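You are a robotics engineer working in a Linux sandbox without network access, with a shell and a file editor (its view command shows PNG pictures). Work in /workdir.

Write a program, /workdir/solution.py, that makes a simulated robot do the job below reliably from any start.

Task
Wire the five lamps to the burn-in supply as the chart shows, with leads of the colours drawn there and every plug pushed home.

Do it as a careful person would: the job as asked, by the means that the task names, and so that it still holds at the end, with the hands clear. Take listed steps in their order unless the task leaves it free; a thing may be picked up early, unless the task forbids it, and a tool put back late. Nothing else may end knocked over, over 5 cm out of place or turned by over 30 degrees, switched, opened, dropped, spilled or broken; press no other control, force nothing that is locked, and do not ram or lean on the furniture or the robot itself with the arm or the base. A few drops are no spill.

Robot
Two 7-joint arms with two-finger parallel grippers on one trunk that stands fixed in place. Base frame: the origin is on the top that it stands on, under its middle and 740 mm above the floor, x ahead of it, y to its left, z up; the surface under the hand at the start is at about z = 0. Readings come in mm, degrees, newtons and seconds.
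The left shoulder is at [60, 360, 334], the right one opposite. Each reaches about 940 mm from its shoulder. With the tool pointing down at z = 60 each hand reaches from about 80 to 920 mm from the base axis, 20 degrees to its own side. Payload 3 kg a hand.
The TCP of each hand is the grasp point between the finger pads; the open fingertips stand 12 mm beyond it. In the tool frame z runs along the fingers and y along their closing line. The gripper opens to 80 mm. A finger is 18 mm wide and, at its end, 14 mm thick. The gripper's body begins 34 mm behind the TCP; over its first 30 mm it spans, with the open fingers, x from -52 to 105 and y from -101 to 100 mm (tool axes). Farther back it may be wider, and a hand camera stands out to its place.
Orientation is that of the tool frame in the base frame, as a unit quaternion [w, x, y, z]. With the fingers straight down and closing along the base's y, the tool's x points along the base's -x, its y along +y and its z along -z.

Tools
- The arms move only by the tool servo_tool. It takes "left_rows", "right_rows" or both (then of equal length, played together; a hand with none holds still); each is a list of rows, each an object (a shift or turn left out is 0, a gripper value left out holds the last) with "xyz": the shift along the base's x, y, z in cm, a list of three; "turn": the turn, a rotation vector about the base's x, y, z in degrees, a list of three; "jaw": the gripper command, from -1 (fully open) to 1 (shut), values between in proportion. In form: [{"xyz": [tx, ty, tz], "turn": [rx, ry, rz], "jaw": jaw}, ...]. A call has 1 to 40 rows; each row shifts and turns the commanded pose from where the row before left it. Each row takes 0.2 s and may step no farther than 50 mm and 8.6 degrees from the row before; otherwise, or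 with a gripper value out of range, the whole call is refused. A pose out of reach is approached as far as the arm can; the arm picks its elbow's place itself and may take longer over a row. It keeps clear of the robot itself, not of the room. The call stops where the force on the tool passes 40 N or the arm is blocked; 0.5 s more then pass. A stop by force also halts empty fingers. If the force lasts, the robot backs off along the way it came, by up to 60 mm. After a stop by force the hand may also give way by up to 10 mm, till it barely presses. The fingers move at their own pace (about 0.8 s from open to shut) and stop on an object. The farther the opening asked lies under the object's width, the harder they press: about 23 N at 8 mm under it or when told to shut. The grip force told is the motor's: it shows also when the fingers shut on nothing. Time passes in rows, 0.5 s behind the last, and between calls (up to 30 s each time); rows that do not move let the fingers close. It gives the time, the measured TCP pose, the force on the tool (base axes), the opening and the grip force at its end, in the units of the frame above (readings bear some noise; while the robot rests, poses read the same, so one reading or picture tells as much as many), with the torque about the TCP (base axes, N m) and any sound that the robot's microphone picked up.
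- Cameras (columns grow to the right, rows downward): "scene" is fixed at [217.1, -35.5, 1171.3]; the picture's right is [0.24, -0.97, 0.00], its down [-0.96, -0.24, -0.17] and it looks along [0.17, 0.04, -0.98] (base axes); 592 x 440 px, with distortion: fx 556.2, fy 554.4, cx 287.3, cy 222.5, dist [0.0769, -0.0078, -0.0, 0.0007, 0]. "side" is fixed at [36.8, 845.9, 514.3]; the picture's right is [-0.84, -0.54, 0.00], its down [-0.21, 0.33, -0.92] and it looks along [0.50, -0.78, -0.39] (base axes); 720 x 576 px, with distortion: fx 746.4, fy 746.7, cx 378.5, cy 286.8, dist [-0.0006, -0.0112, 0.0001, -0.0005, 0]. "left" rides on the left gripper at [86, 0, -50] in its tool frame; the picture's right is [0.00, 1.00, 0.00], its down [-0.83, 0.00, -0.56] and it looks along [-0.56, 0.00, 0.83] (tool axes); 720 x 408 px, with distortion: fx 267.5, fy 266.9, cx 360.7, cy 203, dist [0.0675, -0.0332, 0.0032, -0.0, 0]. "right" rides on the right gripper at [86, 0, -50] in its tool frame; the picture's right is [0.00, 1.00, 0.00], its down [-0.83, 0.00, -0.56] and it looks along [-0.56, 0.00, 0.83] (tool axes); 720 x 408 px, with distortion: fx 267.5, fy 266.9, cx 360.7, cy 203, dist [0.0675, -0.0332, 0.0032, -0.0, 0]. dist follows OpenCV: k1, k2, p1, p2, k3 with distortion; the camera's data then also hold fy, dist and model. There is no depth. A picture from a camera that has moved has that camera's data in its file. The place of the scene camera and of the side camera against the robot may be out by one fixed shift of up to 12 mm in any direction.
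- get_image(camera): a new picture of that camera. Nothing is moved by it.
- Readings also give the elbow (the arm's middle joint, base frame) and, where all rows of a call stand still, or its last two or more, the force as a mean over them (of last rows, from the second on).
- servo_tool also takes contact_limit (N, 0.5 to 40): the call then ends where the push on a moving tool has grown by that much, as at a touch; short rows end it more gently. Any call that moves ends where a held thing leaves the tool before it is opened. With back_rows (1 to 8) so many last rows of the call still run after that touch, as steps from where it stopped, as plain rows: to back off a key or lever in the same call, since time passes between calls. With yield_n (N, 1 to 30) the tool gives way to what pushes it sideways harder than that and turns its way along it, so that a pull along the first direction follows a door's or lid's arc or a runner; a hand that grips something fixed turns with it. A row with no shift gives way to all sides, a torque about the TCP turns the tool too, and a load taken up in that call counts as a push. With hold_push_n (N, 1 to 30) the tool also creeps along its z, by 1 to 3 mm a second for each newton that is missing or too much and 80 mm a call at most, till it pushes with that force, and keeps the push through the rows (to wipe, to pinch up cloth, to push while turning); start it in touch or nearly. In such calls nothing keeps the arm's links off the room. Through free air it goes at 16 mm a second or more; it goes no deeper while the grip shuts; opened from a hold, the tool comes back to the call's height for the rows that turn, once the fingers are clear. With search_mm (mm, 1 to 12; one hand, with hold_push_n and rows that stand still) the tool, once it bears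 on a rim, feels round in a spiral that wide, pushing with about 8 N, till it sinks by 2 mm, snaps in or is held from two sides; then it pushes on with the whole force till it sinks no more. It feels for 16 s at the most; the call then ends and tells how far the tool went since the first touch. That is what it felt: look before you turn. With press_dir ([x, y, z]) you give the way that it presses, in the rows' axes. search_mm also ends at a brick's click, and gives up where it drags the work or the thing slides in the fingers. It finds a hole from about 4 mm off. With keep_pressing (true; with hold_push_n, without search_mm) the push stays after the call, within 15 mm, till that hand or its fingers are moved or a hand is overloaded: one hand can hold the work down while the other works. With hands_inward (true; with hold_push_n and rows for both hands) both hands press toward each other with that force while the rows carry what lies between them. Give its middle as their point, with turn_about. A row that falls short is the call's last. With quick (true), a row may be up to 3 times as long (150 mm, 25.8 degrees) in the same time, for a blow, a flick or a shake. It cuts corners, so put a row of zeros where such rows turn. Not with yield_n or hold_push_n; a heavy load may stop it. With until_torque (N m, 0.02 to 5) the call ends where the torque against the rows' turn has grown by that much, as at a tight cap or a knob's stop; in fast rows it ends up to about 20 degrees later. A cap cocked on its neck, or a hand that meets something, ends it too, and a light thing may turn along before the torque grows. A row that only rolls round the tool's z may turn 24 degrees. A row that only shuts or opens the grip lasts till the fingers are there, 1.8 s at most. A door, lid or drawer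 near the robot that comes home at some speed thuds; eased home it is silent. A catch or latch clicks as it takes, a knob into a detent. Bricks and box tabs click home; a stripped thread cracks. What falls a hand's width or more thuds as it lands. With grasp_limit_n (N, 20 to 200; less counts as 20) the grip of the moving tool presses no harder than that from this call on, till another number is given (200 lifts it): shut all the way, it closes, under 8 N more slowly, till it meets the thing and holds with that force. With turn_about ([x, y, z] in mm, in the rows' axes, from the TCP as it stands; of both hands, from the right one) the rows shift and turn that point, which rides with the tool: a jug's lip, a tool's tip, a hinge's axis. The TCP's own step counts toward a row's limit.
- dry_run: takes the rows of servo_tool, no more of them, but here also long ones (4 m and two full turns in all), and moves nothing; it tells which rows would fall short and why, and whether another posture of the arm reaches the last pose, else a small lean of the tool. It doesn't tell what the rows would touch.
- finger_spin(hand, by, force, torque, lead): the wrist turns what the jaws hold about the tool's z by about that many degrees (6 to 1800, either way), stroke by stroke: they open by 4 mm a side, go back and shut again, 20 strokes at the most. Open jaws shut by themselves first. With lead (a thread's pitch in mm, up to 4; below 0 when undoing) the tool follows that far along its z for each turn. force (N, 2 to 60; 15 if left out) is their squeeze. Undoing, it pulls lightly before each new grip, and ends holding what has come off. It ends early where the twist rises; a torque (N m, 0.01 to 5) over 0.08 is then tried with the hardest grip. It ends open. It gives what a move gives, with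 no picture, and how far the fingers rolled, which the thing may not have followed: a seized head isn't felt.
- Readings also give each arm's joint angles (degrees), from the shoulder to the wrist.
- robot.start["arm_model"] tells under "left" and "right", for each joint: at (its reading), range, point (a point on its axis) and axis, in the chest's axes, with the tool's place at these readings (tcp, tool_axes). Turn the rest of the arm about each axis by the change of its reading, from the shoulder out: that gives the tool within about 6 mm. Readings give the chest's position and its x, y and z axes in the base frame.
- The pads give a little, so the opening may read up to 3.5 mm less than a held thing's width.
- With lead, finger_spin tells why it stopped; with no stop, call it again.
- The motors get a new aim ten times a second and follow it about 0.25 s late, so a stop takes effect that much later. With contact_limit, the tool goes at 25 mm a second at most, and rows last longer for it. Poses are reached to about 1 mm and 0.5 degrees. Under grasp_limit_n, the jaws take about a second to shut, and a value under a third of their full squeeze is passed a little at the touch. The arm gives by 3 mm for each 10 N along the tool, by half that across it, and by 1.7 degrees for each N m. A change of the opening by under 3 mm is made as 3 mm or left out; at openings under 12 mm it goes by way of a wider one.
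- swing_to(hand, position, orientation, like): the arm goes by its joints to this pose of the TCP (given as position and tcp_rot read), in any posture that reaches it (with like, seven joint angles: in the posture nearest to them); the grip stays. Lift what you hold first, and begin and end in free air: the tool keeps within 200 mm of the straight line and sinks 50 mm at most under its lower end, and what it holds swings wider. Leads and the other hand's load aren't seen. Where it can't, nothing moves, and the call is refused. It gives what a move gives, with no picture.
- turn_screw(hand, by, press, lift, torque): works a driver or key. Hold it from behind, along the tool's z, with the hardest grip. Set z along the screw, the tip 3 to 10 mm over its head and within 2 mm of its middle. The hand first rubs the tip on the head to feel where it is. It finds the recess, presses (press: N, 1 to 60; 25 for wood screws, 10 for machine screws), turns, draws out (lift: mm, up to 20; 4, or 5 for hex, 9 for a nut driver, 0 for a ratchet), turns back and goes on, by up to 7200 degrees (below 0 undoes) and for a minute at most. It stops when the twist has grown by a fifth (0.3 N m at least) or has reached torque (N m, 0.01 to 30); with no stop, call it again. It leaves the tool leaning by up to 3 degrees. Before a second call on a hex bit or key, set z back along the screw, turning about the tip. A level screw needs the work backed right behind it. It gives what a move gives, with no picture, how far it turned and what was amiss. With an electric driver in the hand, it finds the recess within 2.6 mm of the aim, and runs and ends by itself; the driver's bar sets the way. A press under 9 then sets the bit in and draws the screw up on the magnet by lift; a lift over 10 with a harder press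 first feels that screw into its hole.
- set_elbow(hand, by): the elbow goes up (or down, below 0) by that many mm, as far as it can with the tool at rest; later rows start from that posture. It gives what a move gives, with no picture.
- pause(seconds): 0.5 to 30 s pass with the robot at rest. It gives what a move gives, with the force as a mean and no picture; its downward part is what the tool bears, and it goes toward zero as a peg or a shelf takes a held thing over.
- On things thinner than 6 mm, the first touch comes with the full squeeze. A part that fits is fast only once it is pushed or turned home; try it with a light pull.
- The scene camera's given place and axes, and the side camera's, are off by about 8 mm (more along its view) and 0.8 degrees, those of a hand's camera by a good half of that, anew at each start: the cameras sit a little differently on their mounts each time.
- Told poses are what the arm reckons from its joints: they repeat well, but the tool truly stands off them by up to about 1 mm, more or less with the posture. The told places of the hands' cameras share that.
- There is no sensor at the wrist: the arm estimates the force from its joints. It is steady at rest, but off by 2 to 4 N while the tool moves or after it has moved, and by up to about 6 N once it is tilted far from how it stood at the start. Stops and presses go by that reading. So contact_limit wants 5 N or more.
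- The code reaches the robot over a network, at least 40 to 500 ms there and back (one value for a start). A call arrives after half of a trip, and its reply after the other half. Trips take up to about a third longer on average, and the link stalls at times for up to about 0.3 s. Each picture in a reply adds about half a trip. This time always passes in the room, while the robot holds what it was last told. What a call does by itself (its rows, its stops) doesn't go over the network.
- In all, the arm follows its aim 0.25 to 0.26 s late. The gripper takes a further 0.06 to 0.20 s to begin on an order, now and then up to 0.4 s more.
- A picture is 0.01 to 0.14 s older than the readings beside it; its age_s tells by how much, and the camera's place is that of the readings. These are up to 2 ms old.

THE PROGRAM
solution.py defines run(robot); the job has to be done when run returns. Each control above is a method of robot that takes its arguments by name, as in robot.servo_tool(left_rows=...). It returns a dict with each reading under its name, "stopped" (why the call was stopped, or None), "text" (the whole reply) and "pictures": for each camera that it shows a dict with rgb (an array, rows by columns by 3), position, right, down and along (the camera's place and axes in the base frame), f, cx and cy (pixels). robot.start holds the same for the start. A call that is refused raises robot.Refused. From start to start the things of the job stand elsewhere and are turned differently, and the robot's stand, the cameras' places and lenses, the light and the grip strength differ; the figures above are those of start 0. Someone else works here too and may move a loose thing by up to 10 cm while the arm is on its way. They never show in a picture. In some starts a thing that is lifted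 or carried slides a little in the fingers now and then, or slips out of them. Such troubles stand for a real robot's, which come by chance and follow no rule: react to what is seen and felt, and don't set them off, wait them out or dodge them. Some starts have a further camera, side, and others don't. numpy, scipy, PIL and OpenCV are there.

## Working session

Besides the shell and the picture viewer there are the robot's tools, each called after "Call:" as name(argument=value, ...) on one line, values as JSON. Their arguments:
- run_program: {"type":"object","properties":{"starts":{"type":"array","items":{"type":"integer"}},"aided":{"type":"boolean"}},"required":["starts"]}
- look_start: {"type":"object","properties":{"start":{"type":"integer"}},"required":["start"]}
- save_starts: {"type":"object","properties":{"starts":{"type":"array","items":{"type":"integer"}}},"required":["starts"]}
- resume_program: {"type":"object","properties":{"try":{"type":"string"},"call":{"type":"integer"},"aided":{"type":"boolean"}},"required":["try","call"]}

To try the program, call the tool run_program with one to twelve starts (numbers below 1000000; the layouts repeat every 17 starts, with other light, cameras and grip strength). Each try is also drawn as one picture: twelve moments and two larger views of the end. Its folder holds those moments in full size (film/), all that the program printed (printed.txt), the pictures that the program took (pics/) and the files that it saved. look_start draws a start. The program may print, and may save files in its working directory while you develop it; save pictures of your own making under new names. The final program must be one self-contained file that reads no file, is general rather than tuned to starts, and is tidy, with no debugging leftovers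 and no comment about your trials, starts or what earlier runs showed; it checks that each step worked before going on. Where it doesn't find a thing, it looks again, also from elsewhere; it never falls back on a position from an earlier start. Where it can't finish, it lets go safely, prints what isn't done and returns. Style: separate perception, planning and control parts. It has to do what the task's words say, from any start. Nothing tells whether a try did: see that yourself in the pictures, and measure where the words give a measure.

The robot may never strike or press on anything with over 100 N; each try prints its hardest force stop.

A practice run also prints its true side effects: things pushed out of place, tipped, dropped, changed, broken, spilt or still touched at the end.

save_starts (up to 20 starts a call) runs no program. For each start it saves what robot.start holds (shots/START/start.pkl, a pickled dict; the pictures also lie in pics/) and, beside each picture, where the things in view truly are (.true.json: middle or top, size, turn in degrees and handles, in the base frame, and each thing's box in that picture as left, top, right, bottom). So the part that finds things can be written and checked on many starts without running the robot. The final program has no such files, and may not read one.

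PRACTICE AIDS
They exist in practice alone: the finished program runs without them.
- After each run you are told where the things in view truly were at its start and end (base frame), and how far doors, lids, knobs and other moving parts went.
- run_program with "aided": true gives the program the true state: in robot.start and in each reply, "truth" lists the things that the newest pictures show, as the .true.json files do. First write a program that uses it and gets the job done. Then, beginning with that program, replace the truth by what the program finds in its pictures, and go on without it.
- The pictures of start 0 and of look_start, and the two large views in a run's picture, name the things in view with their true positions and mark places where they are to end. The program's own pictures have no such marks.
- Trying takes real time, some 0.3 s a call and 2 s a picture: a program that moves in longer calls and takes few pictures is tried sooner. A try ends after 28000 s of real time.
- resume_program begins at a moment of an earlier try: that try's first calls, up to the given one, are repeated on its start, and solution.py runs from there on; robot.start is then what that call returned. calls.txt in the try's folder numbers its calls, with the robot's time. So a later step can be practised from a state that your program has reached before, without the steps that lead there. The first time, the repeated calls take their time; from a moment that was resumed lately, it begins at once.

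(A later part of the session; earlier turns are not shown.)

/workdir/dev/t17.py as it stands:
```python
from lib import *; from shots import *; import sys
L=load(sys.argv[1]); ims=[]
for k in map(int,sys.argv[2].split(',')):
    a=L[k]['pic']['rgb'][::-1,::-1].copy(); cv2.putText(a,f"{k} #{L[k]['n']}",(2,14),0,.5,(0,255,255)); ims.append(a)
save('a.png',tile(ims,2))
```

View /workdir/v/a.png

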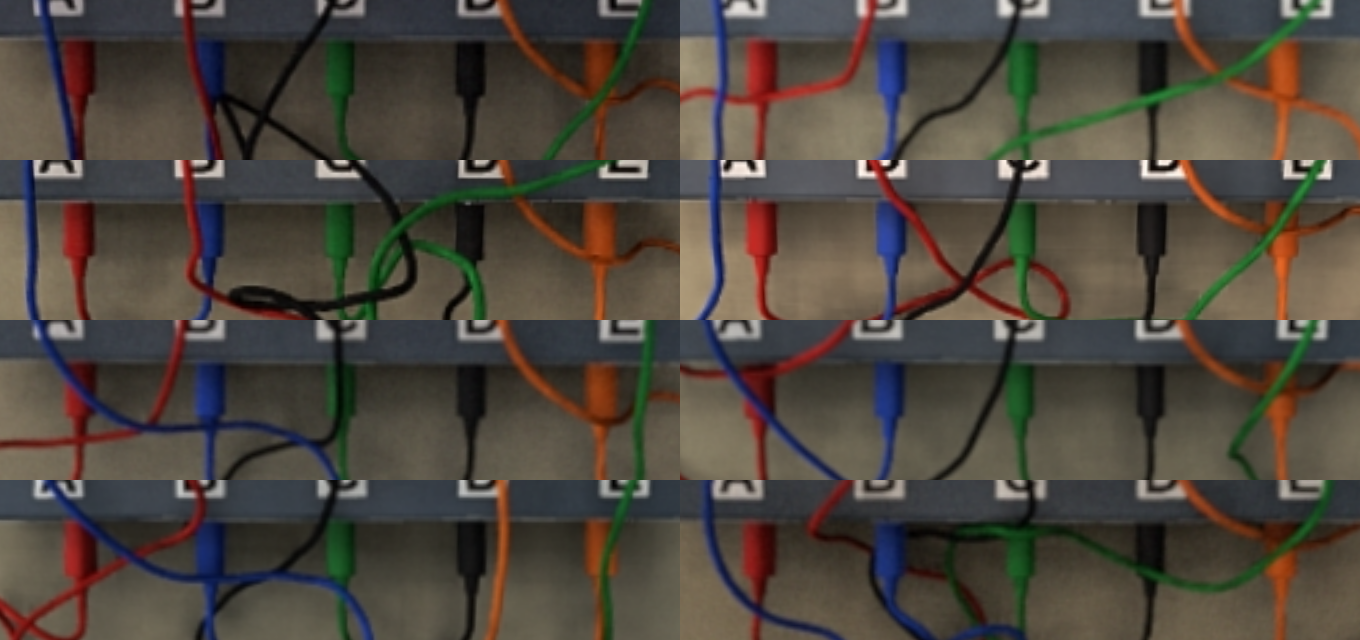

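```bash
cd /workdir; cat dev/t13.py; grep -B9 "^MISSED red True" runs/015_start29/log.txt | cut -c1-210 | grep -v "^ connect\|dry"; cd dev; python3 t17.py 015_start29 13,17; grep -n "close_look\|image" ../runs/015_start29/log.txt | sed -n 12,20p
```

```text
from replay import *; import time,sys
for run in sys.argv[1:]:
    run,_,ks=run.partition(':'); plan,m,L,scene,n=replay(run)
    for k in map(int,(ks or '0').split(',')):
        sc=scene(k); t=time.time(); print(run,k,{c:plan.delay(sc,c) for c in plan.wanted()}); seen=set()
        for t_ in islice(plan.tasks(sc,4),200):
            if t_.hold.colour in seen: continue
            seen.add(t_.hold.colour); print('  ',round(t_.cost,1),fmt(t_.hold),'skew',round(wrap(t_.hold.pose.yaw-t_.hold.yaw)),'->',t_.spot if t_.landing is None else ('MOVE',t_.landing.xyz,round(t_.landing.yaw)))
        print('  ',round(time.time()-t,1))
  #36 image left shot13
  close Hold(colour='red', hand='left', pose=Pose(xyz=array([336.6, 146.9,  14.5]), yaw=-43.962859676598356, pitch=0.0), opening=48.0, cost=1.7892193221322934, place=array([343.9, 151.6,   7. ]), yaw=-31.962859
  #37 servo l t=84 p=[336.0, 147.4, 32.7] F=[0.2, 1.9, 1.9] w=48.0 j=[-82, -25, 136, 156, 70, 18, -57]
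  #38 servo l t=85 p=[336.3, 147.8, 25.0] F=[1.6, 0.6, 1.2] w=48.0 j=[-84, -26, 138, 155, 74, 18, -60] stopped in row 2 (left hand): the force on the tool changed by as much as was asked; the commanded pose now
  #39 servo l t=87 p=[336.4, 147.7, 24.8] F=[1.7, 0.1, 1.3] w=48.0 j=[-84, -26, 138, 155, 75, 18, -61] stopped in row 4 (left hand): the force on the tool changed by as much as was asked; the commanded pose now
  #40 servo l t=88 p=[336.6, 147.4, 25.7] F=[1.9, 0.6, 1.6] w=48.0 j=[-84, -26, 137, 155, 73, 18, -60]
  #41 servo l t=90 p=[338.0, 146.9, 27.6] F=[3.0, -0.9, 7.3] w=0.0 j=[-83, -26, 137, 155, 73, 18, -59]
  #42 servo l t=93 p=[337.9, 147.0, 27.5] F=[0.4, 1.1, 1.8] w=27.9 j=[-83, -26, 137, 155, 73, 18, -60]
  #43 servo l t=95 p=[336.0, 148.1, 85.7] F=[0.4, 1.2, -0.1] w=27.9 j=[-57, -13, 106, 162, 42, 19, -36]
MISSED red True
--
  #55 image right shot17
  close Hold(colour='red', hand='right', pose=Pose(xyz=array([327.8, 127.6,  14.5]), yaw=-28.80624240100444, pitch=0.0), opening=78.0, cost=3.700664054697462, place=array([341.6, 148.5,   7. ]), yaw=-28.8062424
  #56 servo r t=131 p=[327.1, 127.2, 31.4] F=[-0.9, -0.7, 0.1] w=80.0 j=[28, 38, 30, 122, -38, 30, 116]
  #57 servo r t=133 p=[327.9, 128.1, 25.0] F=[0.2, 0.0, 0.5] w=80.0 j=[30, 38, 28, 122, -38, 29, 116] stopped in row 2 (right hand): the force on the tool changed by as much as was asked; the commanded pose now
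  #58 servo r t=135 p=[328.4, 128.3, 24.9] F=[0.6, 0.2, -0.5] w=80.0 j=[35, 37, 24, 122, -33, 27, 113] stopped in row 5 (right hand): the force on the tool changed by as much as was asked; the commanded pose no
  #59 servo r t=137 p=[327.4, 127.8, 25.8] F=[1.1, 0.2, -0.9] w=80.0 j=[36, 36, 23, 122, -31, 27, 112]
  #60 servo r t=139 p=[327.4, 127.7, 26.6] F=[0.9, 0.4, 0.5] w=0.0 j=[36, 36, 23, 122, -31, 27, 112]
  #61 servo r t=141 p=[327.2, 127.2, 26.5] F=[0.6, 1.2, -0.4] w=27.9 j=[36, 36, 23, 123, -31, 26, 112]
  #62 servo r t=143 p=[326.4, 127.0, 86.1] F=[0.7, 0.8, 0.2] w=27.9 j=[35, 27, 25, 125, -22, 31, 106]
MISSED red True
29:  #29 image right shot11
32:  #32 image left shot12
38:  #36 image left shot13
49:  #45 image left shot14
51:  #47 image left shot15
54:  #50 image right shot16
61:  #55 image right shot17
72:  #64 image right shot18
74:  #66 image right shot19
```

View /workdir/v/a.png

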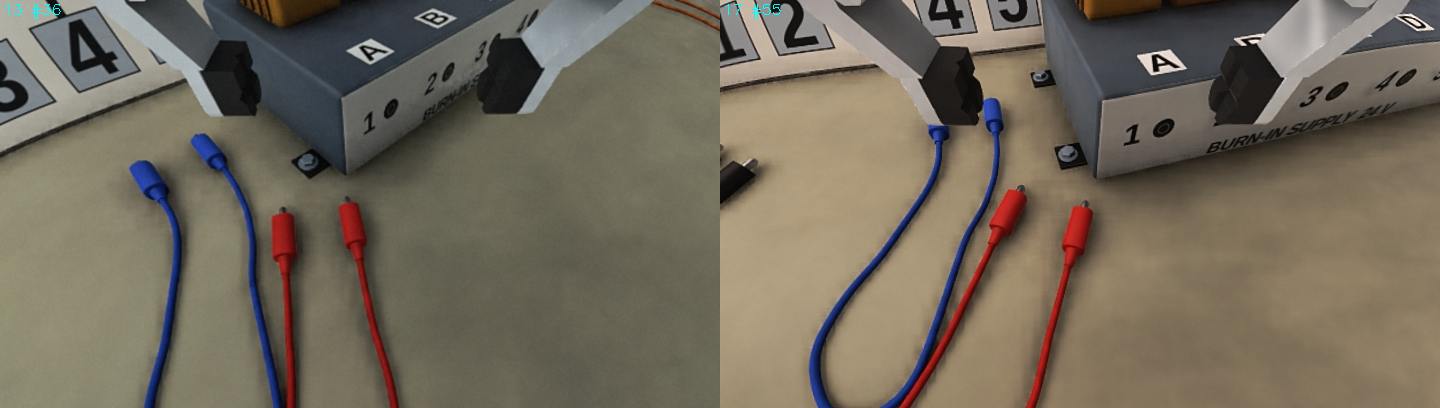

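```bash
cd /workdir; wc -l src/*.py; cat src/00_head.py src/20_plan.py
```

```text
  146 src/00_head.py
   66 src/10_view.py
   73 src/11_supply.py
   55 src/12_chart.py
   92 src/13_leads.py
   73 src/14_scene.py
  392 src/20_plan.py
  119 src/30_arms.py
  335 src/40_job.py
 1351 total
"""Wire the five lamps to the burn-in supply as the chart shows."""
import re
from collections import Counter, namedtuple
from heapq import merge
from itertools import chain, islice, product

import cv2
import numpy as np
from scipy.optimize import least_squares, minimize
from scipy.ndimage import map_coordinates
from scipy.spatial import ConvexHull, cKDTree
from scipy.spatial.transform import Rotation

HANDS = ("left", "right")
SIDE = {"left": 1, "right": -1}
COLOURS = ("red", "orange", "green", "blue", "black")
HUES = np.array([0.0, -28.0, -145.0, 103.0])
EDGE_SATURATIONS = (0.55, 0.6, 0.36, 0.63)
UP, NOWHERE = np.array([0.0, 0.0, 1.0]), np.zeros((0, 3))
FINGERTIP_FROM_CAMERA = np.array([0.0, 28.0, 94.0])
FINGERS_DOWN = np.diag([-1.0, 1.0, -1.0])

SOCKET_PITCH = 65.0
SOCKETS = {
    "supply": np.array([[0.0, SOCKET_PITCH * (2 - i), 40.0] for i in range(5)]),
    "lamp": np.array([[80.0, SOCKET_PITCH * (2 - i), 98.0] for i in range(5)]),
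}
SOCKET_RADIUS = 7.0
LENS_X, LENS_Z, LENS_RADIUS = 109.0, 132.0, 19.0
CHART_LEAN, CHART_PITCH, CHART_TILES = np.radians(28.0), 66.7, 229.0
CHART_STUBS = {"lamp": 191.0, "supply": 86.0}
PLUG_RADIUS, PLUG_FRONT, PLUG_BACK, PLUG_END, PIN = 7.0, 14.0, 12.0, 24.0, 10.0
CABLE_LENGTH, SHADOW_WIDTH, TRACE_STEP = 400.0, 6.0, 6.0

SHOULDER, WRIST = np.array([60.0, 360.0, 334.0]), 210.0
GRASP_OPENING, GRASP_HEIGHT, GRASP_BEHIND = 28.0, 14.5, 2.0
CLEARANCE, STAND_OFF = 4.0, 26.0
FAIR_GRASP, WORST_GRASP, MOVING_COST = 4.0, 6.5, 2.0
HANG_HEIGHT, HANG_BEHIND, TOW_HEIGHT = 440.0, 55.0, 110.0
LOOK_HEIGHT, OVER_LAMPS, TRAVEL_HEIGHT, SHOULDER_BERTH = 110.0, 180.0, 320.0, 330.0
SNAG_FORCE, PUSH_FORCE, MOST_STEPS = 12.0, 22.0, 40
PLUG_WIDTHS, CABLE_WIDTHS = (12.0, 14.9), (1.5, 4.4)
PINCH_PITCHES = (0.0, -15.0, 18.0, 32.0)


def other(hand):
    return HANDS[1 - HANDS.index(hand)]


def turn(axis, degrees):
    c, s = np.cos(np.radians(degrees)), np.sin(np.radians(degrees))
    return np.array([[c, -s, 0], [s, c, 0], [0, 0, 1]] if axis == "z" else [[c, 0, s], [0, 1, 0], [-s, 0, c]])


def heading(yaw):
    return np.array([np.cos(np.radians(yaw)), np.sin(np.radians(yaw)), 0.0])


def bearing(vector):
    return float(np.degrees(np.arctan2(vector[1], vector[0])))


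def wrap(degrees):
    return (degrees + 180.0) % 360.0 - 180.0


class Frame:
    """A frame standing on the table: an origin and a turn about the vertical."""

    def __init__(self, x, y, yaw):
        self.origin, self.yaw = np.array([x, y, 0.0]), yaw
        self.axes = turn("z", yaw)

    def world(self, points):
        return np.asarray(points, float) @ self.axes.T + self.origin

    def local(self, points):
        return (np.asarray(points, float) - self.origin) @ self.axes


class Pose(namedtuple("Pose", "xyz yaw pitch", defaults=(0.0, 0.0))):
    """A hand's pose."""

    @property
    def axes(self):
        return turn("z", self.yaw) @ turn("y", self.pitch) @ FINGERS_DOWN

    def shifted(self, shift):
        return self._replace(xyz=np.asarray(self.xyz, float) + shift)

    def at_height(self, z):
        return self._replace(xyz=np.array([self.xyz[0], self.xyz[1], z]))


def pose_at(x, y, z, yaw=0.0, pitch=0.0):
    return Pose(np.array([x, y, z], float), yaw, pitch)


def box(low, high):
    return np.array([[x, y, z] for x in (low[0], high[0]) for y in (low[1], high[1]) for z in (low[2], high[2])], float)


class Solid:
    """A convex obstacle."""

    def __init__(self, corners):
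        planes = np.unique(ConvexHull(corners).equations.round(5), axis=0).astype(np.float32)
        self.normals, self.offsets = planes[:, :3], planes[:, 3]

    def clearance(self, points):
        return (np.asarray(points, np.float32) @ self.normals.T + self.offsets).max(axis=-1)

    def hides(self, eye, points, margin):
        """Which of the points lie behind the solid, or in it, as seen from the eye."""
        enter, leave = np.zeros(points.shape[:-1]), np.ones(points.shape[:-1])
        for normal, offset in zip(self.normals, self.offsets - margin):
            near, far = eye @ normal + offset, points @ normal + offset
            crossing = near / np.where(far == near, 1e-9, near - far)
            if near > 0:
                enter = np.maximum(enter, np.where(far < near, crossing, 2.0))
            else:
                leave = np.minimum(leave, np.where(far > near, crossing, 1.0))
        return enter <= leave


def supply_solids(supply):
    parts = [((0, -173, 0), (171, 173, 69)), ((79, -161, 69), (141, 161, 135)),
             ((17, -199, 0), (45, 199, 12)), ((125, -199, 0), (153, 199, 12))]
    return [Solid(supply.world(box(*part))) for part in parts]


def on_chart(along, up):
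    """A point of the chart's face, in the chart's frame."""
    along, up = np.broadcast_arrays(along, up)
    return np.stack([up * np.sin(CHART_LEAN), along, up * np.cos(CHART_LEAN)], -1)


def chart_solid(chart):
    sides = np.array([-178.0, 246.0])
    return Solid(chart.world(np.vstack([on_chart(sides, 0.0), on_chart(sides, 303.0), on_chart(sides, 0.0) + [195, 0, 0]])))


ROBOT_SOLIDS = [Solid(box((-90, -70, 0), (70, 70, 600)))] + [
    Solid(box((-100, 360 * side - 105, 0), (140, 360 * side + 100, 400))) for side in (1, -1)]


class Hold(namedtuple("Hold", "colour hand pose opening cost place yaw plug ahead", defaults=(0.0,))):
    """A hand's hold on what lies at a place, along a yaw: a plug, or a cable with the nearer plug so far ahead."""


Task = namedtuple("Task", "cost hold way spot landing")
VARIANTS = sorted((abs(aside) / 20 + abs(skew) / 15, aside, skew)
                  for aside in (0, 8, -8, 16, -16, 25, -25) for skew in (0, 12, -12, 24, -24))


def lattice(xs, ys, zs):
    return np.array([[x, y, z] for x in xs for y in ys for z in zs], float)


HAND_POINTS = np.vstack([
    lattice((-30, 0, 30), np.linspace(-101, 101, 11), (-34, -70, -135)),
    lattice((-52,), (-40, 0, 40), (-36, -70, -110)),
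    lattice((55, 80, 105), (-18, 18), (-34, -70)),
    [70 * heading(yaw) - z * UP for yaw in range(0, 360, 45) for z in (170, 250)]])


def hand_clearance(poses, solids, opening=GRASP_OPENING):
    """For each pose, how far the hand stays from the solids."""
    half = opening / 2
    shape = np.vstack([HAND_POINTS, lattice((-9, 9), (-half - 14, -half, half, half + 14), (11, -8)),
                       lattice((-11, 11), (-half - 26, half + 26), (-22,))])
    points = np.array([shape @ pose.axes.T + pose.xyz for pose in poses]).reshape(-1, len(shape), 3)
    return np.min([solid.clearance(points).min(axis=1) for solid in solids], axis=0)


def from_shoulder(hand, pose):
    """Range, bearing and height of the wrist from the shoulder."""
    offset = pose.xyz - WRIST * pose.axes[:, 2] - SHOULDER * [1, SIDE[hand], 1]
    return np.hypot(*offset[:2]), bearing(offset), offset[2]


def wound(hand, pose):
    """The same pose, with its yaw counted the way round that this wrist can turn."""
    azimuth = from_shoulder(hand, pose)[1]
    return pose._replace(yaw=azimuth + SIDE[hand] * (wrap(SIDE[hand] * (pose.yaw - azimuth) + 45) - 45))


def reach_margin(hand, pose):
    """Roughly by how many mm a pose, and the way down to it, lie within the arm's range."""
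    distance, azimuth, height = from_shoulder(hand, pose)
    twist = SIDE[hand] * (wound(hand, pose).yaw - azimuth)
    folded = np.hypot(max(distance - 88, 0), max(height, 0)) - 192
    stretched = 700 - np.hypot(distance - 88, max(abs(height), 150))
    across = np.interp(distance, [450, 650], [85, 72]) + SIDE[hand] * azimuth
    return min(folded, distance - 200, stretched, 2 * (twist + 200), 2 * (105 - twist), 8 * across, 4 * (95 - abs(azimuth)))


def arc(hand, start, goal):
    """Poses from start to goal that go round the shoulder and not across it."""
    shoulder = SHOULDER * [1, SIDE[hand], 0]
    first, last = (np.array([np.hypot(*(pose.xyz - shoulder)[:2]), bearing(pose.xyz - shoulder), pose.xyz[2],
                             pose.yaw, pose.pitch]) for pose in (start, goal))
    count = int(max(np.linalg.norm(goal.xyz - start.xyz) / 110, abs(goal.yaw - start.yaw) / 31)) + 1
    return [Pose(shoulder + distance * heading(azimuth) + z * UP, yaw, pitch)
            for distance, azimuth, z, yaw, pitch in np.linspace(first, last, count + 1)[1:]]


def ascent(hand, pose, height):
    """Poses that rise from a pose to a height, bearing away from the other arm's shoulder near the top."""
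    away = (pose.xyz - SHOULDER * [1, -SIDE[hand], 1]) * [1, 1, 0]
    lack = SHOULDER_BERTH - np.linalg.norm(away)
    if lack <= 0 or height <= OVER_LAMPS:
        return [pose.at_height(height)]
    clear = pose.shifted(lack * away / np.linalg.norm(away))
    return [pose.at_height(max(OVER_LAMPS, pose.xyz[2])), clear.at_height(max(OVER_LAMPS + 60, pose.xyz[2])), clear.at_height(height)]


def crowding(pose, opening, marks):
    """How many marks lie where the fingers would come down and close."""
    local = Frame(*pose.xyz[:2], pose.yaw).local(marks)
    return int(((np.abs(local[:, 0]) < 13) & (np.abs(local[:, 1]) < opening / 2 + 16)).sum())


def grasp_pose(xyz, yaw):
    return Pose(np.r_[(xyz - GRASP_BEHIND * heading(yaw))[:2], GRASP_HEIGHT], yaw)


def pinch_pose(xyz, yaw, pitch):
    """The pose in which the fingers' lowest edge stands just over the table at a place."""
    tip = np.array([-8.0 * np.sign(pitch), 0.0, 12.0])
    return Pose(np.r_[xyz[:2], 1.0] - Pose(xyz, yaw, pitch).axes @ tip, yaw, pitch)


def outline(plug):
    along = line(plug.xyz - PLUG_BACK * heading(plug.yaw), plug.xyz + 20 * heading(plug.yaw), 3.0)
    return np.vstack([along + side * heading(plug.yaw + 90) for side in (-5, 5)])


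def bend_side(scene, plug):
    """1 where the lead bends round to the plug's left, -1 where to its right."""
    local = Frame(*plug.xyz[:2], plug.yaw).local(scene.cable_of(plug))
    steps = np.diff(local[:, :2], axis=0)
    if len(steps) < 40:
        return np.sign(np.median(Frame(*plug.xyz[:2], plug.yaw).local(scene.marks[plug.colour])[:, 1]))
    return -np.sign(np.sum(wrap(np.diff([bearing(step) for step in steps]))[20:45]))


class Planner:
    """Chooses what to take hold of and where to put it."""

    def __init__(self, supplies, chart, wiring):
        self.supplies, self.wiring = supplies, wiring
        self.supply = supplies["left"]
        self.fixed = supply_solids(self.supply) + [chart_solid(chart)] + ROBOT_SOLIDS
        self.in_socket = {(colour, row): Solid(self.supply.world(self.socket(colour, row) + box((-42, -9, -9), (0, 9, 9))))
                          for colour in COLOURS for row in SOCKETS}
        self.plugged = []
        self.failures = []
        self.used_spots = []
        self.on_top = None

    def socket(self, colour, row):
        return SOCKETS[row][self.wiring[colour][row]]

    def solids(self):
        return self.fixed + [self.in_socket[end] for end in self.plugged]

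    def next_row(self, colour):
        return "lamp" if (colour, "supply") in self.plugged else "supply"

    def undone(self):
        return [colour for colour in COLOURS if any((colour, row) not in self.plugged for row in SOCKETS)]

    def blockers(self, colour):
        """The other leads whose supply sockets are still empty and lie under this one's finished loop."""
        first, last = sorted(self.wiring[colour].values())
        return [lead for lead in COLOURS if lead != colour and (lead, "supply") not in self.plugged
                and first <= self.wiring[lead]["supply"] <= last]

    def wanted(self):
        """The leads to choose from now.

        A lamp's cable would hang in the way of the supply sockets under it, so these are filled first.
        Apart from that, a lead that is begun is finished before others are.
        """
        begun = [colour for colour in self.undone() if self.anchor(colour) is not None]
        ready = [colour for colour in begun if self.next_row(colour) == "supply" or not self.blockers(colour)]
        return ready or sorted({lead for colour in begun for lead in self.blockers(colour)}) or self.undone()

    def delay(self, scene, colour):
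        """The cost of doing this lead before the others."""
        if self.anchor(colour) is not None:
            return -3.0 * (colour == self.on_top)
        x, y, _ = self.supply.local(scene.marks[colour]).T
        in_the_way = np.sum((x > -170) & (x < 0) & (np.abs(y) < 215)) > 60
        return 1.0 * len(self.blockers(colour)) - 6 * in_the_way - 4 * (colour == self.on_top)

    def anchor(self, colour):
        """Where the cable leaves the lead's plugged end, or None."""
        for row in SOCKETS:
            if (colour, row) in self.plugged:
                return self.supply.world(self.socket(colour, row) - [PLUG_FRONT + PLUG_END, 0, 0])
        return None

    def seat(self, hand, colour, back=0.0, up=0.0, row=None):
        """The hand's pose with a plug of the lead home, the next one if no row is given; or so far back and up."""
        offset = [-PLUG_FRONT - GRASP_BEHIND - back, 0, GRASP_HEIGHT - PLUG_RADIUS + up]
        supply = self.supplies[hand]
        return Pose(supply.world(self.socket(colour, row or self.next_row(colour)) + offset), supply.yaw)

    def seated_hold(self, colour, row):
        """A hold on a plug that is in its socket."""
        hand = max(HANDS, key=lambda hand: reach_margin(hand, self.seat(hand, colour, STAND_OFF, row=row)))
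        pose = self.seat(hand, colour, back=4.0, row=row)
        return Hold(colour, hand, pose, GRASP_OPENING, 0.0, pose.xyz, pose.yaw, Plug(colour, pose.xyz, pose.yaw, 1.0))

    def hands_for(self, colour):
        return [hand for hand in HANDS if reach_margin(hand, self.seat(hand, colour, STAND_OFF)) > 0]

    def lookouts(self, hand, front, wide):
        """Poses from which a hand surveys its side of the table, each with the corners of the patch that it maps."""
        (x, y, _), side = self.supply.origin, SIDE[hand]
        stops = [(pose_at(x - 60, y, 380, 0, 25), (60, y - 420), (x + 60, y + 420))] if front else []
        stops.append((pose_at(x + 50, y + 350 * side, 380, -90 * side, 20),
                      (100, y + 390 * side - 240), (730, y + 390 * side + 240)))
        if wide:
            stops.append((pose_at(x + 260, y + 250 * side, 380, 0, 25), (x, y + 250 * side - 300), (780, y + 250 * side + 300)))
            stops.append((pose_at(x + 50, y + 560 * side, 380, -90 * side, 25),
                          (60, y + 570 * side - 160), (730, y + 570 * side + 160)))
        return stops

    def bad_luck(self, hand, place):
        """How often a hold near this place has failed."""
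        return sum((1.0 if hand == hold.hand else 0.5) for hold in self.failures
                   if np.linalg.norm((hold.place - place)[:2]) < 15)

    def ease(self, poses, hands, opening=GRASP_OPENING):
        """For each pose, by roughly how many mm the best of the hands can take it."""
        reach = [max(reach_margin(hand, pose) for hand in hands) for pose in poses]
        return np.minimum(reach, hand_clearance(poses, self.solids(), opening) - CLEARANCE)

    def hold_at(self, scene, colour, hand, square, place, plug=None, exact=False):
        """The best hold on what lies at a place, or None. Where the square pose has no room, wide-open fingers
        come down askew or off to a side, and turn it or draw it along as they shut."""
        solids, best = self.solids(), None
        if reach_margin(hand, square) < -30 or hand_clearance([square], solids)[0] < -35:
            return None
        bodies = np.vstack([NOWHERE] + [outline(other) for other in scene.plugs if other is not plug])
        own = scene.marks[colour]
        marks = np.vstack([scene.others(colour), own[np.abs(Frame(*place[:2], square.yaw).local(own)[:, 1]) > 12]])
        for cost, aside, skew in VARIANTS:
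            if best and best.cost < cost or exact and cost > 1.25:
                break
            pose = wound(hand, square._replace(yaw=square.yaw + skew).shifted(aside * heading(square.yaw + skew + 90)))
            opening = min(GRASP_OPENING + 2 * abs(aside) + abs(skew) / 3, 79)
            reach = reach_margin(hand, pose)
            if reach < 0 or crowding(pose, opening, bodies):
                continue
            room = hand_clearance([pose], solids, opening)[0] - CLEARANCE
            if room > 0:
                clutter = crowding(pose, opening, marks)
                cost += (min(clutter / 5, 3) if plug else clutter / 3) + max(0, 1 - reach / 50) + max(0, 0.5 - room / 20)
                if not best or cost < best.cost:
                    best = Hold(colour, hand, pose, opening, cost, place, square.yaw, plug)
        return best and best._replace(cost=best.cost + 3 * self.bad_luck(hand, place))

    def grasp(self, scene, plug, hand, exact):
        """The best hold on a plug, or None. One that is to push the plug home has to be exact."""
        hold = self.hold_at(scene, plug.colour, hand, grasp_pose(plug.xyz, plug.yaw), plug.xyz, plug, exact)
        return hold and hold._replace(cost=hold.cost + 4 * (1 - plug.score))

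    def pinch(self, scene, colour, hand, near, yaw, pitch):
        """The best hold on a lead's cable where it passes nearest to a place, or None."""
        piece = scene.piece(colour, near)
        if not piece:
            return None
        middle, along, blur = piece
        hold = self.hold_at(scene, colour, hand, pinch_pose(middle, yaw + wrap(2 * (along - yaw)) / 2, pitch), middle)
        return hold and hold._replace(cost=hold.cost + 1 + abs(pitch) / 25 + 4 * max(0, blur - 0.15))

    def grasps(self, scene, colour):
        """Holds on a lead's loose plugs that the same hand can then push home, the best first."""
        free, holds = self.anchor(colour) is None, []
        for plug in scene.plugs_of(colour)[:2 if free else 1]:
            against_bend = free and bend_side(scene, plug) * self.socket(colour, "supply")[1] < 0
            options = [self.grasp(scene, plug, hand, True) for hand in self.hands_for(colour)]
            holds += [hold._replace(cost=hold.cost + 0.5 * against_bend) for hold in options if hold]
        return sorted(holds, key=lambda hold: hold.cost)

    def over_obstacle(self, points, margin):
        return any((solid.clearance(points * [1, 1, 0] + PLUG_RADIUS * UP) < margin).any() for solid in self.fixed)

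    def hanging_pose(self, spot):
        """The hand's pose that hangs a lead's free plug over a spot."""
        return Pose(np.r_[spot[:2] + HANG_BEHIND * heading(self.supply.yaw)[:2], HANG_HEIGHT], self.supply.yaw)

    def parking(self, scene, hold):
        """Spots on which to lay the free plug of a lead whose other one goes to the supply, the best first.

        The cable is laid nearly taut, as a slack one curls up and draws the plug back.
        """
        socket = self.socket(hold.colour, "supply") * [0, 1, 0] + PLUG_RADIUS * UP
        tail, front = self.supply.world(socket + [[-38, 0, 0], [-120, 0, 0]])
        marks, side = cKDTree(scene.others(hold.colour)), bend_side(scene, hold.plug)
        plugs = cKDTree(np.array([plug.xyz for plug in scene.plugs if plug.colour != hold.colour]).reshape(-1, 3))
        loose = cKDTree(np.vstack([NOWHERE] + [scene.marks[colour] for colour in self.undone() if colour != hold.colour]))
        waits, ranked = bool(self.blockers(hold.colour)), []
        for angle, length in product(np.arange(60.0, 301.0, 5.0), (340.0, 290.0, 240.0)):
            spot = tail + length * heading(self.supply.yaw + angle)
            if reach_margin(hold.hand, self.hanging_pose(spot)) < 0 or self.over_obstacle(line(spot, front), 20):
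                continue
            way = heading(bearing(spot - front))
            landings = [grasp_pose(spot - short * way, bearing(way)) for short in (15, 45, 80)]
            ease = np.minimum(self.ease(landings, HANDS), 40)
            room = np.minimum(marks.query([pose.xyz for pose in landings])[0], 60)
            lane = min(plugs.query(line(spot, front))[0].min(), 50)
            natural = side * np.sin(np.radians(angle)) > 0
            used = sum(colour == hold.colour and np.linalg.norm(spot - old) < 120 for colour, old in self.used_spots)
            covers = loose.query(line(spot, front))[0].min() < 15
            ranked.append((2 * ease.mean() + room.mean() + lane + 30 * natural + 0.5 * length - 60 * used
                           - (80 if waits else 15) * covers, spot))
        return [spot for _, spot in sorted(ranked, key=lambda pair: -pair[0])]

    def carry_way(self, hold, spot):
        """Poses that bring a held plug over its socket, laying the other one on the spot, if any, on the way."""
        hand, over = hold.hand, self.seat(hold.hand, hold.colour, STAND_OFF, 60)
        if spot is None:
            top = hold.pose.at_height(130)
            return [top, *arc(hand, top, over)]
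        rise, hanging = ascent(hand, hold.pose, HANG_HEIGHT), self.hanging_pose(spot)
        down = hanging.at_height(HANG_HEIGHT - 80)
        return [*rise, *arc(hand, rise[-1], hanging), down, *arc(hand, down, over)]

    def connections(self, scene, colour, worst):
        """Tasks that take a plug of this lead to its socket, the best first."""
        for hold in self.grasps(scene, colour):
            spots = self.parking(scene, hold)[:4] if self.anchor(colour) is None else []
            for spot in spots or [None]:
                way = self.carry_way(hold, spot)
                if hold.cost < worst and hand_clearance(way, self.fixed).min() > 0:
                    yield Task(hold.cost, hold, [*way, self.seat(hold.hand, colour, STAND_OFF)], spot, None)

    def handles(self, scene, colour):
        """Holds by which a lead can be laid elsewhere: on a loose plug, or on the cable near one."""
        free = self.anchor(colour) is None
        holds = [self.grasp(scene, plug, hand, False) for plug in scene.plugs_of(colour)[:2 if free else 1] for hand in HANDS]
        for piece in filter(None, (scene.piece(colour, place) for place in thinned(scene.marks[colour], 16.0))):
            middle, yaw, _ = piece
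            length, yaw = min((scene.length_to_plug(colour, middle, way), way) for way in (yaw, yaw + 180))
            doubt = length > CABLE_LENGTH * 0.6
            if length < 45 or length > 160 and not free:
                continue
            for hand, sign, pitch in product(HANDS, (1, -1), PINCH_PITCHES):
                hold = self.pinch(scene, colour, hand, middle, yaw + 90 - 90 * sign, pitch)
                if hold:
                    holds.append(hold._replace(ahead=sign * (60.0 if doubt else length),
                                               cost=hold.cost + (3 if doubt else length / 100)))
        return sorted(filter(None, holds), key=lambda hold: hold.cost)

    def landings(self, scene, colour):
        """Poses in which a loose plug of this lead would lie well to be grasped, each with its worth."""
        anchor = self.anchor(colour)
        if anchor is None:
            poses = [pose_at(x, y, PLUG_RADIUS, yaw) for x in range(200, 601, 50)
                     for y in range(-650, 651, 50) for yaw in range(-180, 180, 30)]
            roots = [pose.xyz - 300 * heading(pose.yaw) for pose in poses]
        else:
            tail = anchor * [1, 1, 0] + PLUG_RADIUS * UP
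            front = self.supply.world([-120, self.supply.local(tail)[1], PLUG_RADIUS])
            spots = [tail + length * heading(self.supply.yaw + angle)
                     for angle in range(60, 301, 10) for length in (320, 280, 240)]
            poses, roots = [Pose(spot, bearing(spot - front)) for spot in spots], [front] * len(spots)
        ease = self.ease([grasp_pose(pose.xyz, pose.yaw) for pose in poses], self.hands_for(colour))
        marks = cKDTree(scene.others(colour))
        plugs = cKDTree(np.array([plug.xyz for plug in scene.plugs if plug.colour != colour]).reshape(-1, 3))
        found = []
        for pose, root, margin in zip(poses, roots, ease):
            lane = line(pose.xyz, root)
            if margin > 0 and scene.seen(pose.xyz[None])[0] and not self.over_obstacle(lane, 20):
                gaps = marks.query(lane)[0]
                found.append((2 * min(margin, 40) + 1.5 * min(gaps[0], 50) + min(plugs.query(lane)[0].min(), 40)
                              - 2 * (gaps < 15).sum(), pose))
        return found

    def laying_way(self, hold, start, landing):
        """Poses that lift a hold and lay the lead out so that its nearer plug comes down at the landing; or None."""
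        hand, slack, way = hold.hand, abs(hold.ahead), heading(landing.yaw)
        goal = wound(hand, Pose(np.r_[(landing.xyz - slack * way)[:2], hold.pose.xyz[2] + (1 if hold.plug else 4)],
                                landing.yaw + 180 * (hold.ahead < 0), hold.pose.pitch))
        dangling = goal.shifted(0.9 * max(slack - 60, 0) * way + max(slack, 40) * UP)
        anchor = self.anchor(hold.colour)
        if anchor is None:
            height = max(HANG_HEIGHT - slack, dangling.xyz[2])
            over = dangling.shifted(-0.8 * (height - dangling.xyz[2]) * way).at_height(height)
        else:
            over = dangling.at_height(max(dangling.xyz[2], TOW_HEIGHT))
        if min(reach_margin(hand, pose) for pose in (over, dangling, goal)) < 10:
            return None
        rise = ascent(hand, start, over.xyz[2])
        poses = [*rise, *arc(hand, rise[-1], over), *arc(hand, over, dangling), goal]
        if anchor is not None:
            tether = max(CABLE_LENGTH - slack - 20, np.linalg.norm(start.xyz - anchor) + 15)
            if max(np.linalg.norm(pose.xyz - anchor) for pose in poses) > tether:
                return None
        return poses if hand_clearance(poses[1:], self.solids()).min() > 0 else None

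    def layings(self, hold, start, landings):
        """Landings with the ways to them, the best first."""
        def worth(entry):
            value, pose = entry
            twist = wound(hold.hand, pose._replace(yaw=pose.yaw + 180 * (hold.ahead < 0))).yaw - start.yaw
            return value - 0.05 * np.linalg.norm(pose.xyz - start.xyz) - 0.15 * abs(twist)

        for entry in sorted(landings, key=worth, reverse=True):
            way = self.laying_way(hold, start, entry[1])
            if way:
                yield worth(entry), entry[1], way

    def moves(self, scene, colour, worst):
        """Tasks that lay this lead out afresh, the best first."""
        holds = [hold for hold in self.handles(scene, colour) if hold.cost < worst + 1]
        landings = self.landings(scene, colour) if holds else []
        for first in range(0, min(len(holds), 48), 12):
            options = [(25 * hold.cost - worth, Task(hold.cost + MOVING_COST, hold, way, None, landing))
                       for hold in holds[first:first + 12]
                       for worth, landing, way in islice(self.layings(hold, hold.pose, landings), 2)]
            yield from (task for _, task in sorted(options, key=lambda option: option[0]))

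    def tasks(self, scene, worst):
        """What can be done now, the most promising first."""
        def ranked(colour):
            delay = self.delay(scene, colour)
            for task in chain(self.connections(scene, colour, worst), self.moves(scene, colour, worst)):
                yield task._replace(cost=task.cost + delay)

        return merge(*map(ranked, self.wanted()), key=lambda task: task.cost)
```

```bash
cd /workdir; cat src/30_arms.py
```

```text
class Arms:
    """Moves the hands, keeps their commanded poses and takes their pictures."""

    def __init__(self, robot):
        self.robot = robot
        self.state = robot.start
        self.mounts = {hand: np.zeros(6) for hand in HANDS}
        self.aim, self.aim_axes = {}, {}
        self.heard = Counter()
        for hand in HANDS:
            self.adopt(hand)

    def position(self, hand):
        return np.array(self.state[hand + "_position"], float)

    def axes(self, hand):
        w, x, y, z = self.state[hand + "_tcp_rot"]
        return Rotation.from_quat([x, y, z, w]).as_matrix()

    def opening(self, hand):
        return self.state[hand + "_gripper_width"]

    def force(self, hand):
        return np.linalg.norm(self.state[hand + "_contact_force"])

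    def adopt(self, hand):
        """Take the measured pose as the commanded one."""
        axes = self.axes(hand)
        yaw, pitch, _ = Rotation.from_matrix(axes @ FINGERS_DOWN).as_euler("ZYX", degrees=True)
        self.aim[hand] = wound(hand, Pose(self.position(hand), yaw, pitch))
        self.aim_axes[hand] = axes

    def note(self, reply):
        self.state = reply
        for report in reply["text"].splitlines():
            if report.startswith("heard"):
                self.heard.update(re.findall("snap|pop", report))

    def steps(self, hand, poses, stride, spin):
        """Rows through the poses, each with the pose at which it ends."""
        start, axes, steps = self.aim[hand], self.aim_axes[hand], []
        for goal in poses:
            shift = np.asarray(goal.xyz, float) - start.xyz
            yaw, pitch = goal.yaw - start.yaw, goal.pitch - start.pitch
            count = int(np.ceil(max(np.linalg.norm(shift) / stride, np.hypot(yaw, pitch) / spin, 1e-6)))
            for part in np.arange(1, count + 1) / count:
                pose = Pose(start.xyz + part * shift, start.yaw + part * yaw, start.pitch + part * pitch)
                rotation = Rotation.from_matrix(pose.axes @ axes.T).as_rotvec(degrees=True)
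                rows = int(np.linalg.norm(rotation) / (spin + 0.5)) + 1
                steps += [({"xyz": (shift / count / rows / 10).tolist(), "turn": (rotation / rows).tolist()}, pose)] * rows
                axes = pose.axes
            start = goal
        return steps

    def can(self, hand, *poses):
        """Whether the arm could go through the poses from where it is."""
        steps = self.steps(hand, poses, 150.0, 32.0)[:40]
        try:
            return "fall short" not in self.robot.dry_run(**{hand + "_rows": [row for row, _ in steps]})["text"]
        except self.robot.Refused:
            return True

    def move(self, hand, *poses, opening=None, stride=40.0, spin=8.0, rest=1, **options):
        """Go through the poses. Tells whether the hand got there without being stopped."""
        steps = self.steps(hand, poses, stride, spin)
        steps += [({"xyz": [0, 0, 0]}, poses[-1] if poses else self.aim[hand])] * rest
        jaw = {} if opening is None else {"jaw": 1 - opening / 40.0}
        for first in range(0, len(steps), 40):
            batch = steps[first:first + 40]
            self.note(self.robot.servo_tool(**{hand + "_rows": [{**row, **jaw} for row, _ in batch]}, **options))
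            goal = batch[-1][1]
            if self.state["stopped"] or any(words in self.state["text"] for words in ("out of reach", "is now the measured")):
                self.adopt(hand)
                return False
            self.aim[hand], self.aim_axes[hand] = goal, goal.axes
        if np.linalg.norm(self.position(hand) - self.aim[hand].xyz) > 3 and self.force(hand) < 5:
            self.adopt(hand)
        return True

    def press(self, hand, direction, force, *poses, **options):
        """Push with a force along a direction, while going through the poses."""
        self.move(hand, *poses, hold_push_n=force, press_dir=direction.tolist(), **options)
        self.adopt(hand)

    def way_to(self, hand, goal):
        """Poses that lead up, over everything on the table and down to a goal."""
        start, goal = self.aim[hand], wound(hand, goal)
        up, down = (ascent(hand, pose, max(pose.xyz[2], TRAVEL_HEIGHT)) for pose in (start, goal))
        return [*up, *arc(hand, up[-1], down[-1]), *down[-2::-1], goal]

    def travel(self, hand, goal, opening=None):
        """Take an empty hand to a pose; from a fresh posture if it falls short."""
        self.park(other(hand))
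        if self.move(hand, *self.way_to(hand, goal), opening=opening):
            return True
        self.park(hand)
        return self.move(hand, *self.way_to(hand, goal), opening=opening)

    def park(self, hand):
        """Swing an arm out to its own side, elbow up."""
        side = SIDE[hand]
        place = Pose(np.array([170.0, 770.0 * side, 560.0]), 30.0 * side)
        if np.linalg.norm(self.aim[hand].xyz - place.xyz) < 10:
            return
        if self.aim[hand].xyz[2] < TRAVEL_HEIGHT + 10:
            self.move(hand, *ascent(hand, self.aim[hand], TRAVEL_HEIGHT + 20))
        x, y, z, w = Rotation.from_matrix(place.axes).as_quat()
        try:
            self.note(self.robot.swing_to(hand=hand, position=place.xyz.tolist(), orientation=[w, x, y, z],
                                          like=[-75, -25, 0, 110, 0, 95, -45]))
            self.adopt(hand)
        except self.robot.Refused:
            self.move(hand, *self.way_to(hand, place))

    def look(self, hand):
        picture = self.robot.get_image(camera=hand)["pictures"][hand]
        return View(picture, self.mounts[hand])
```

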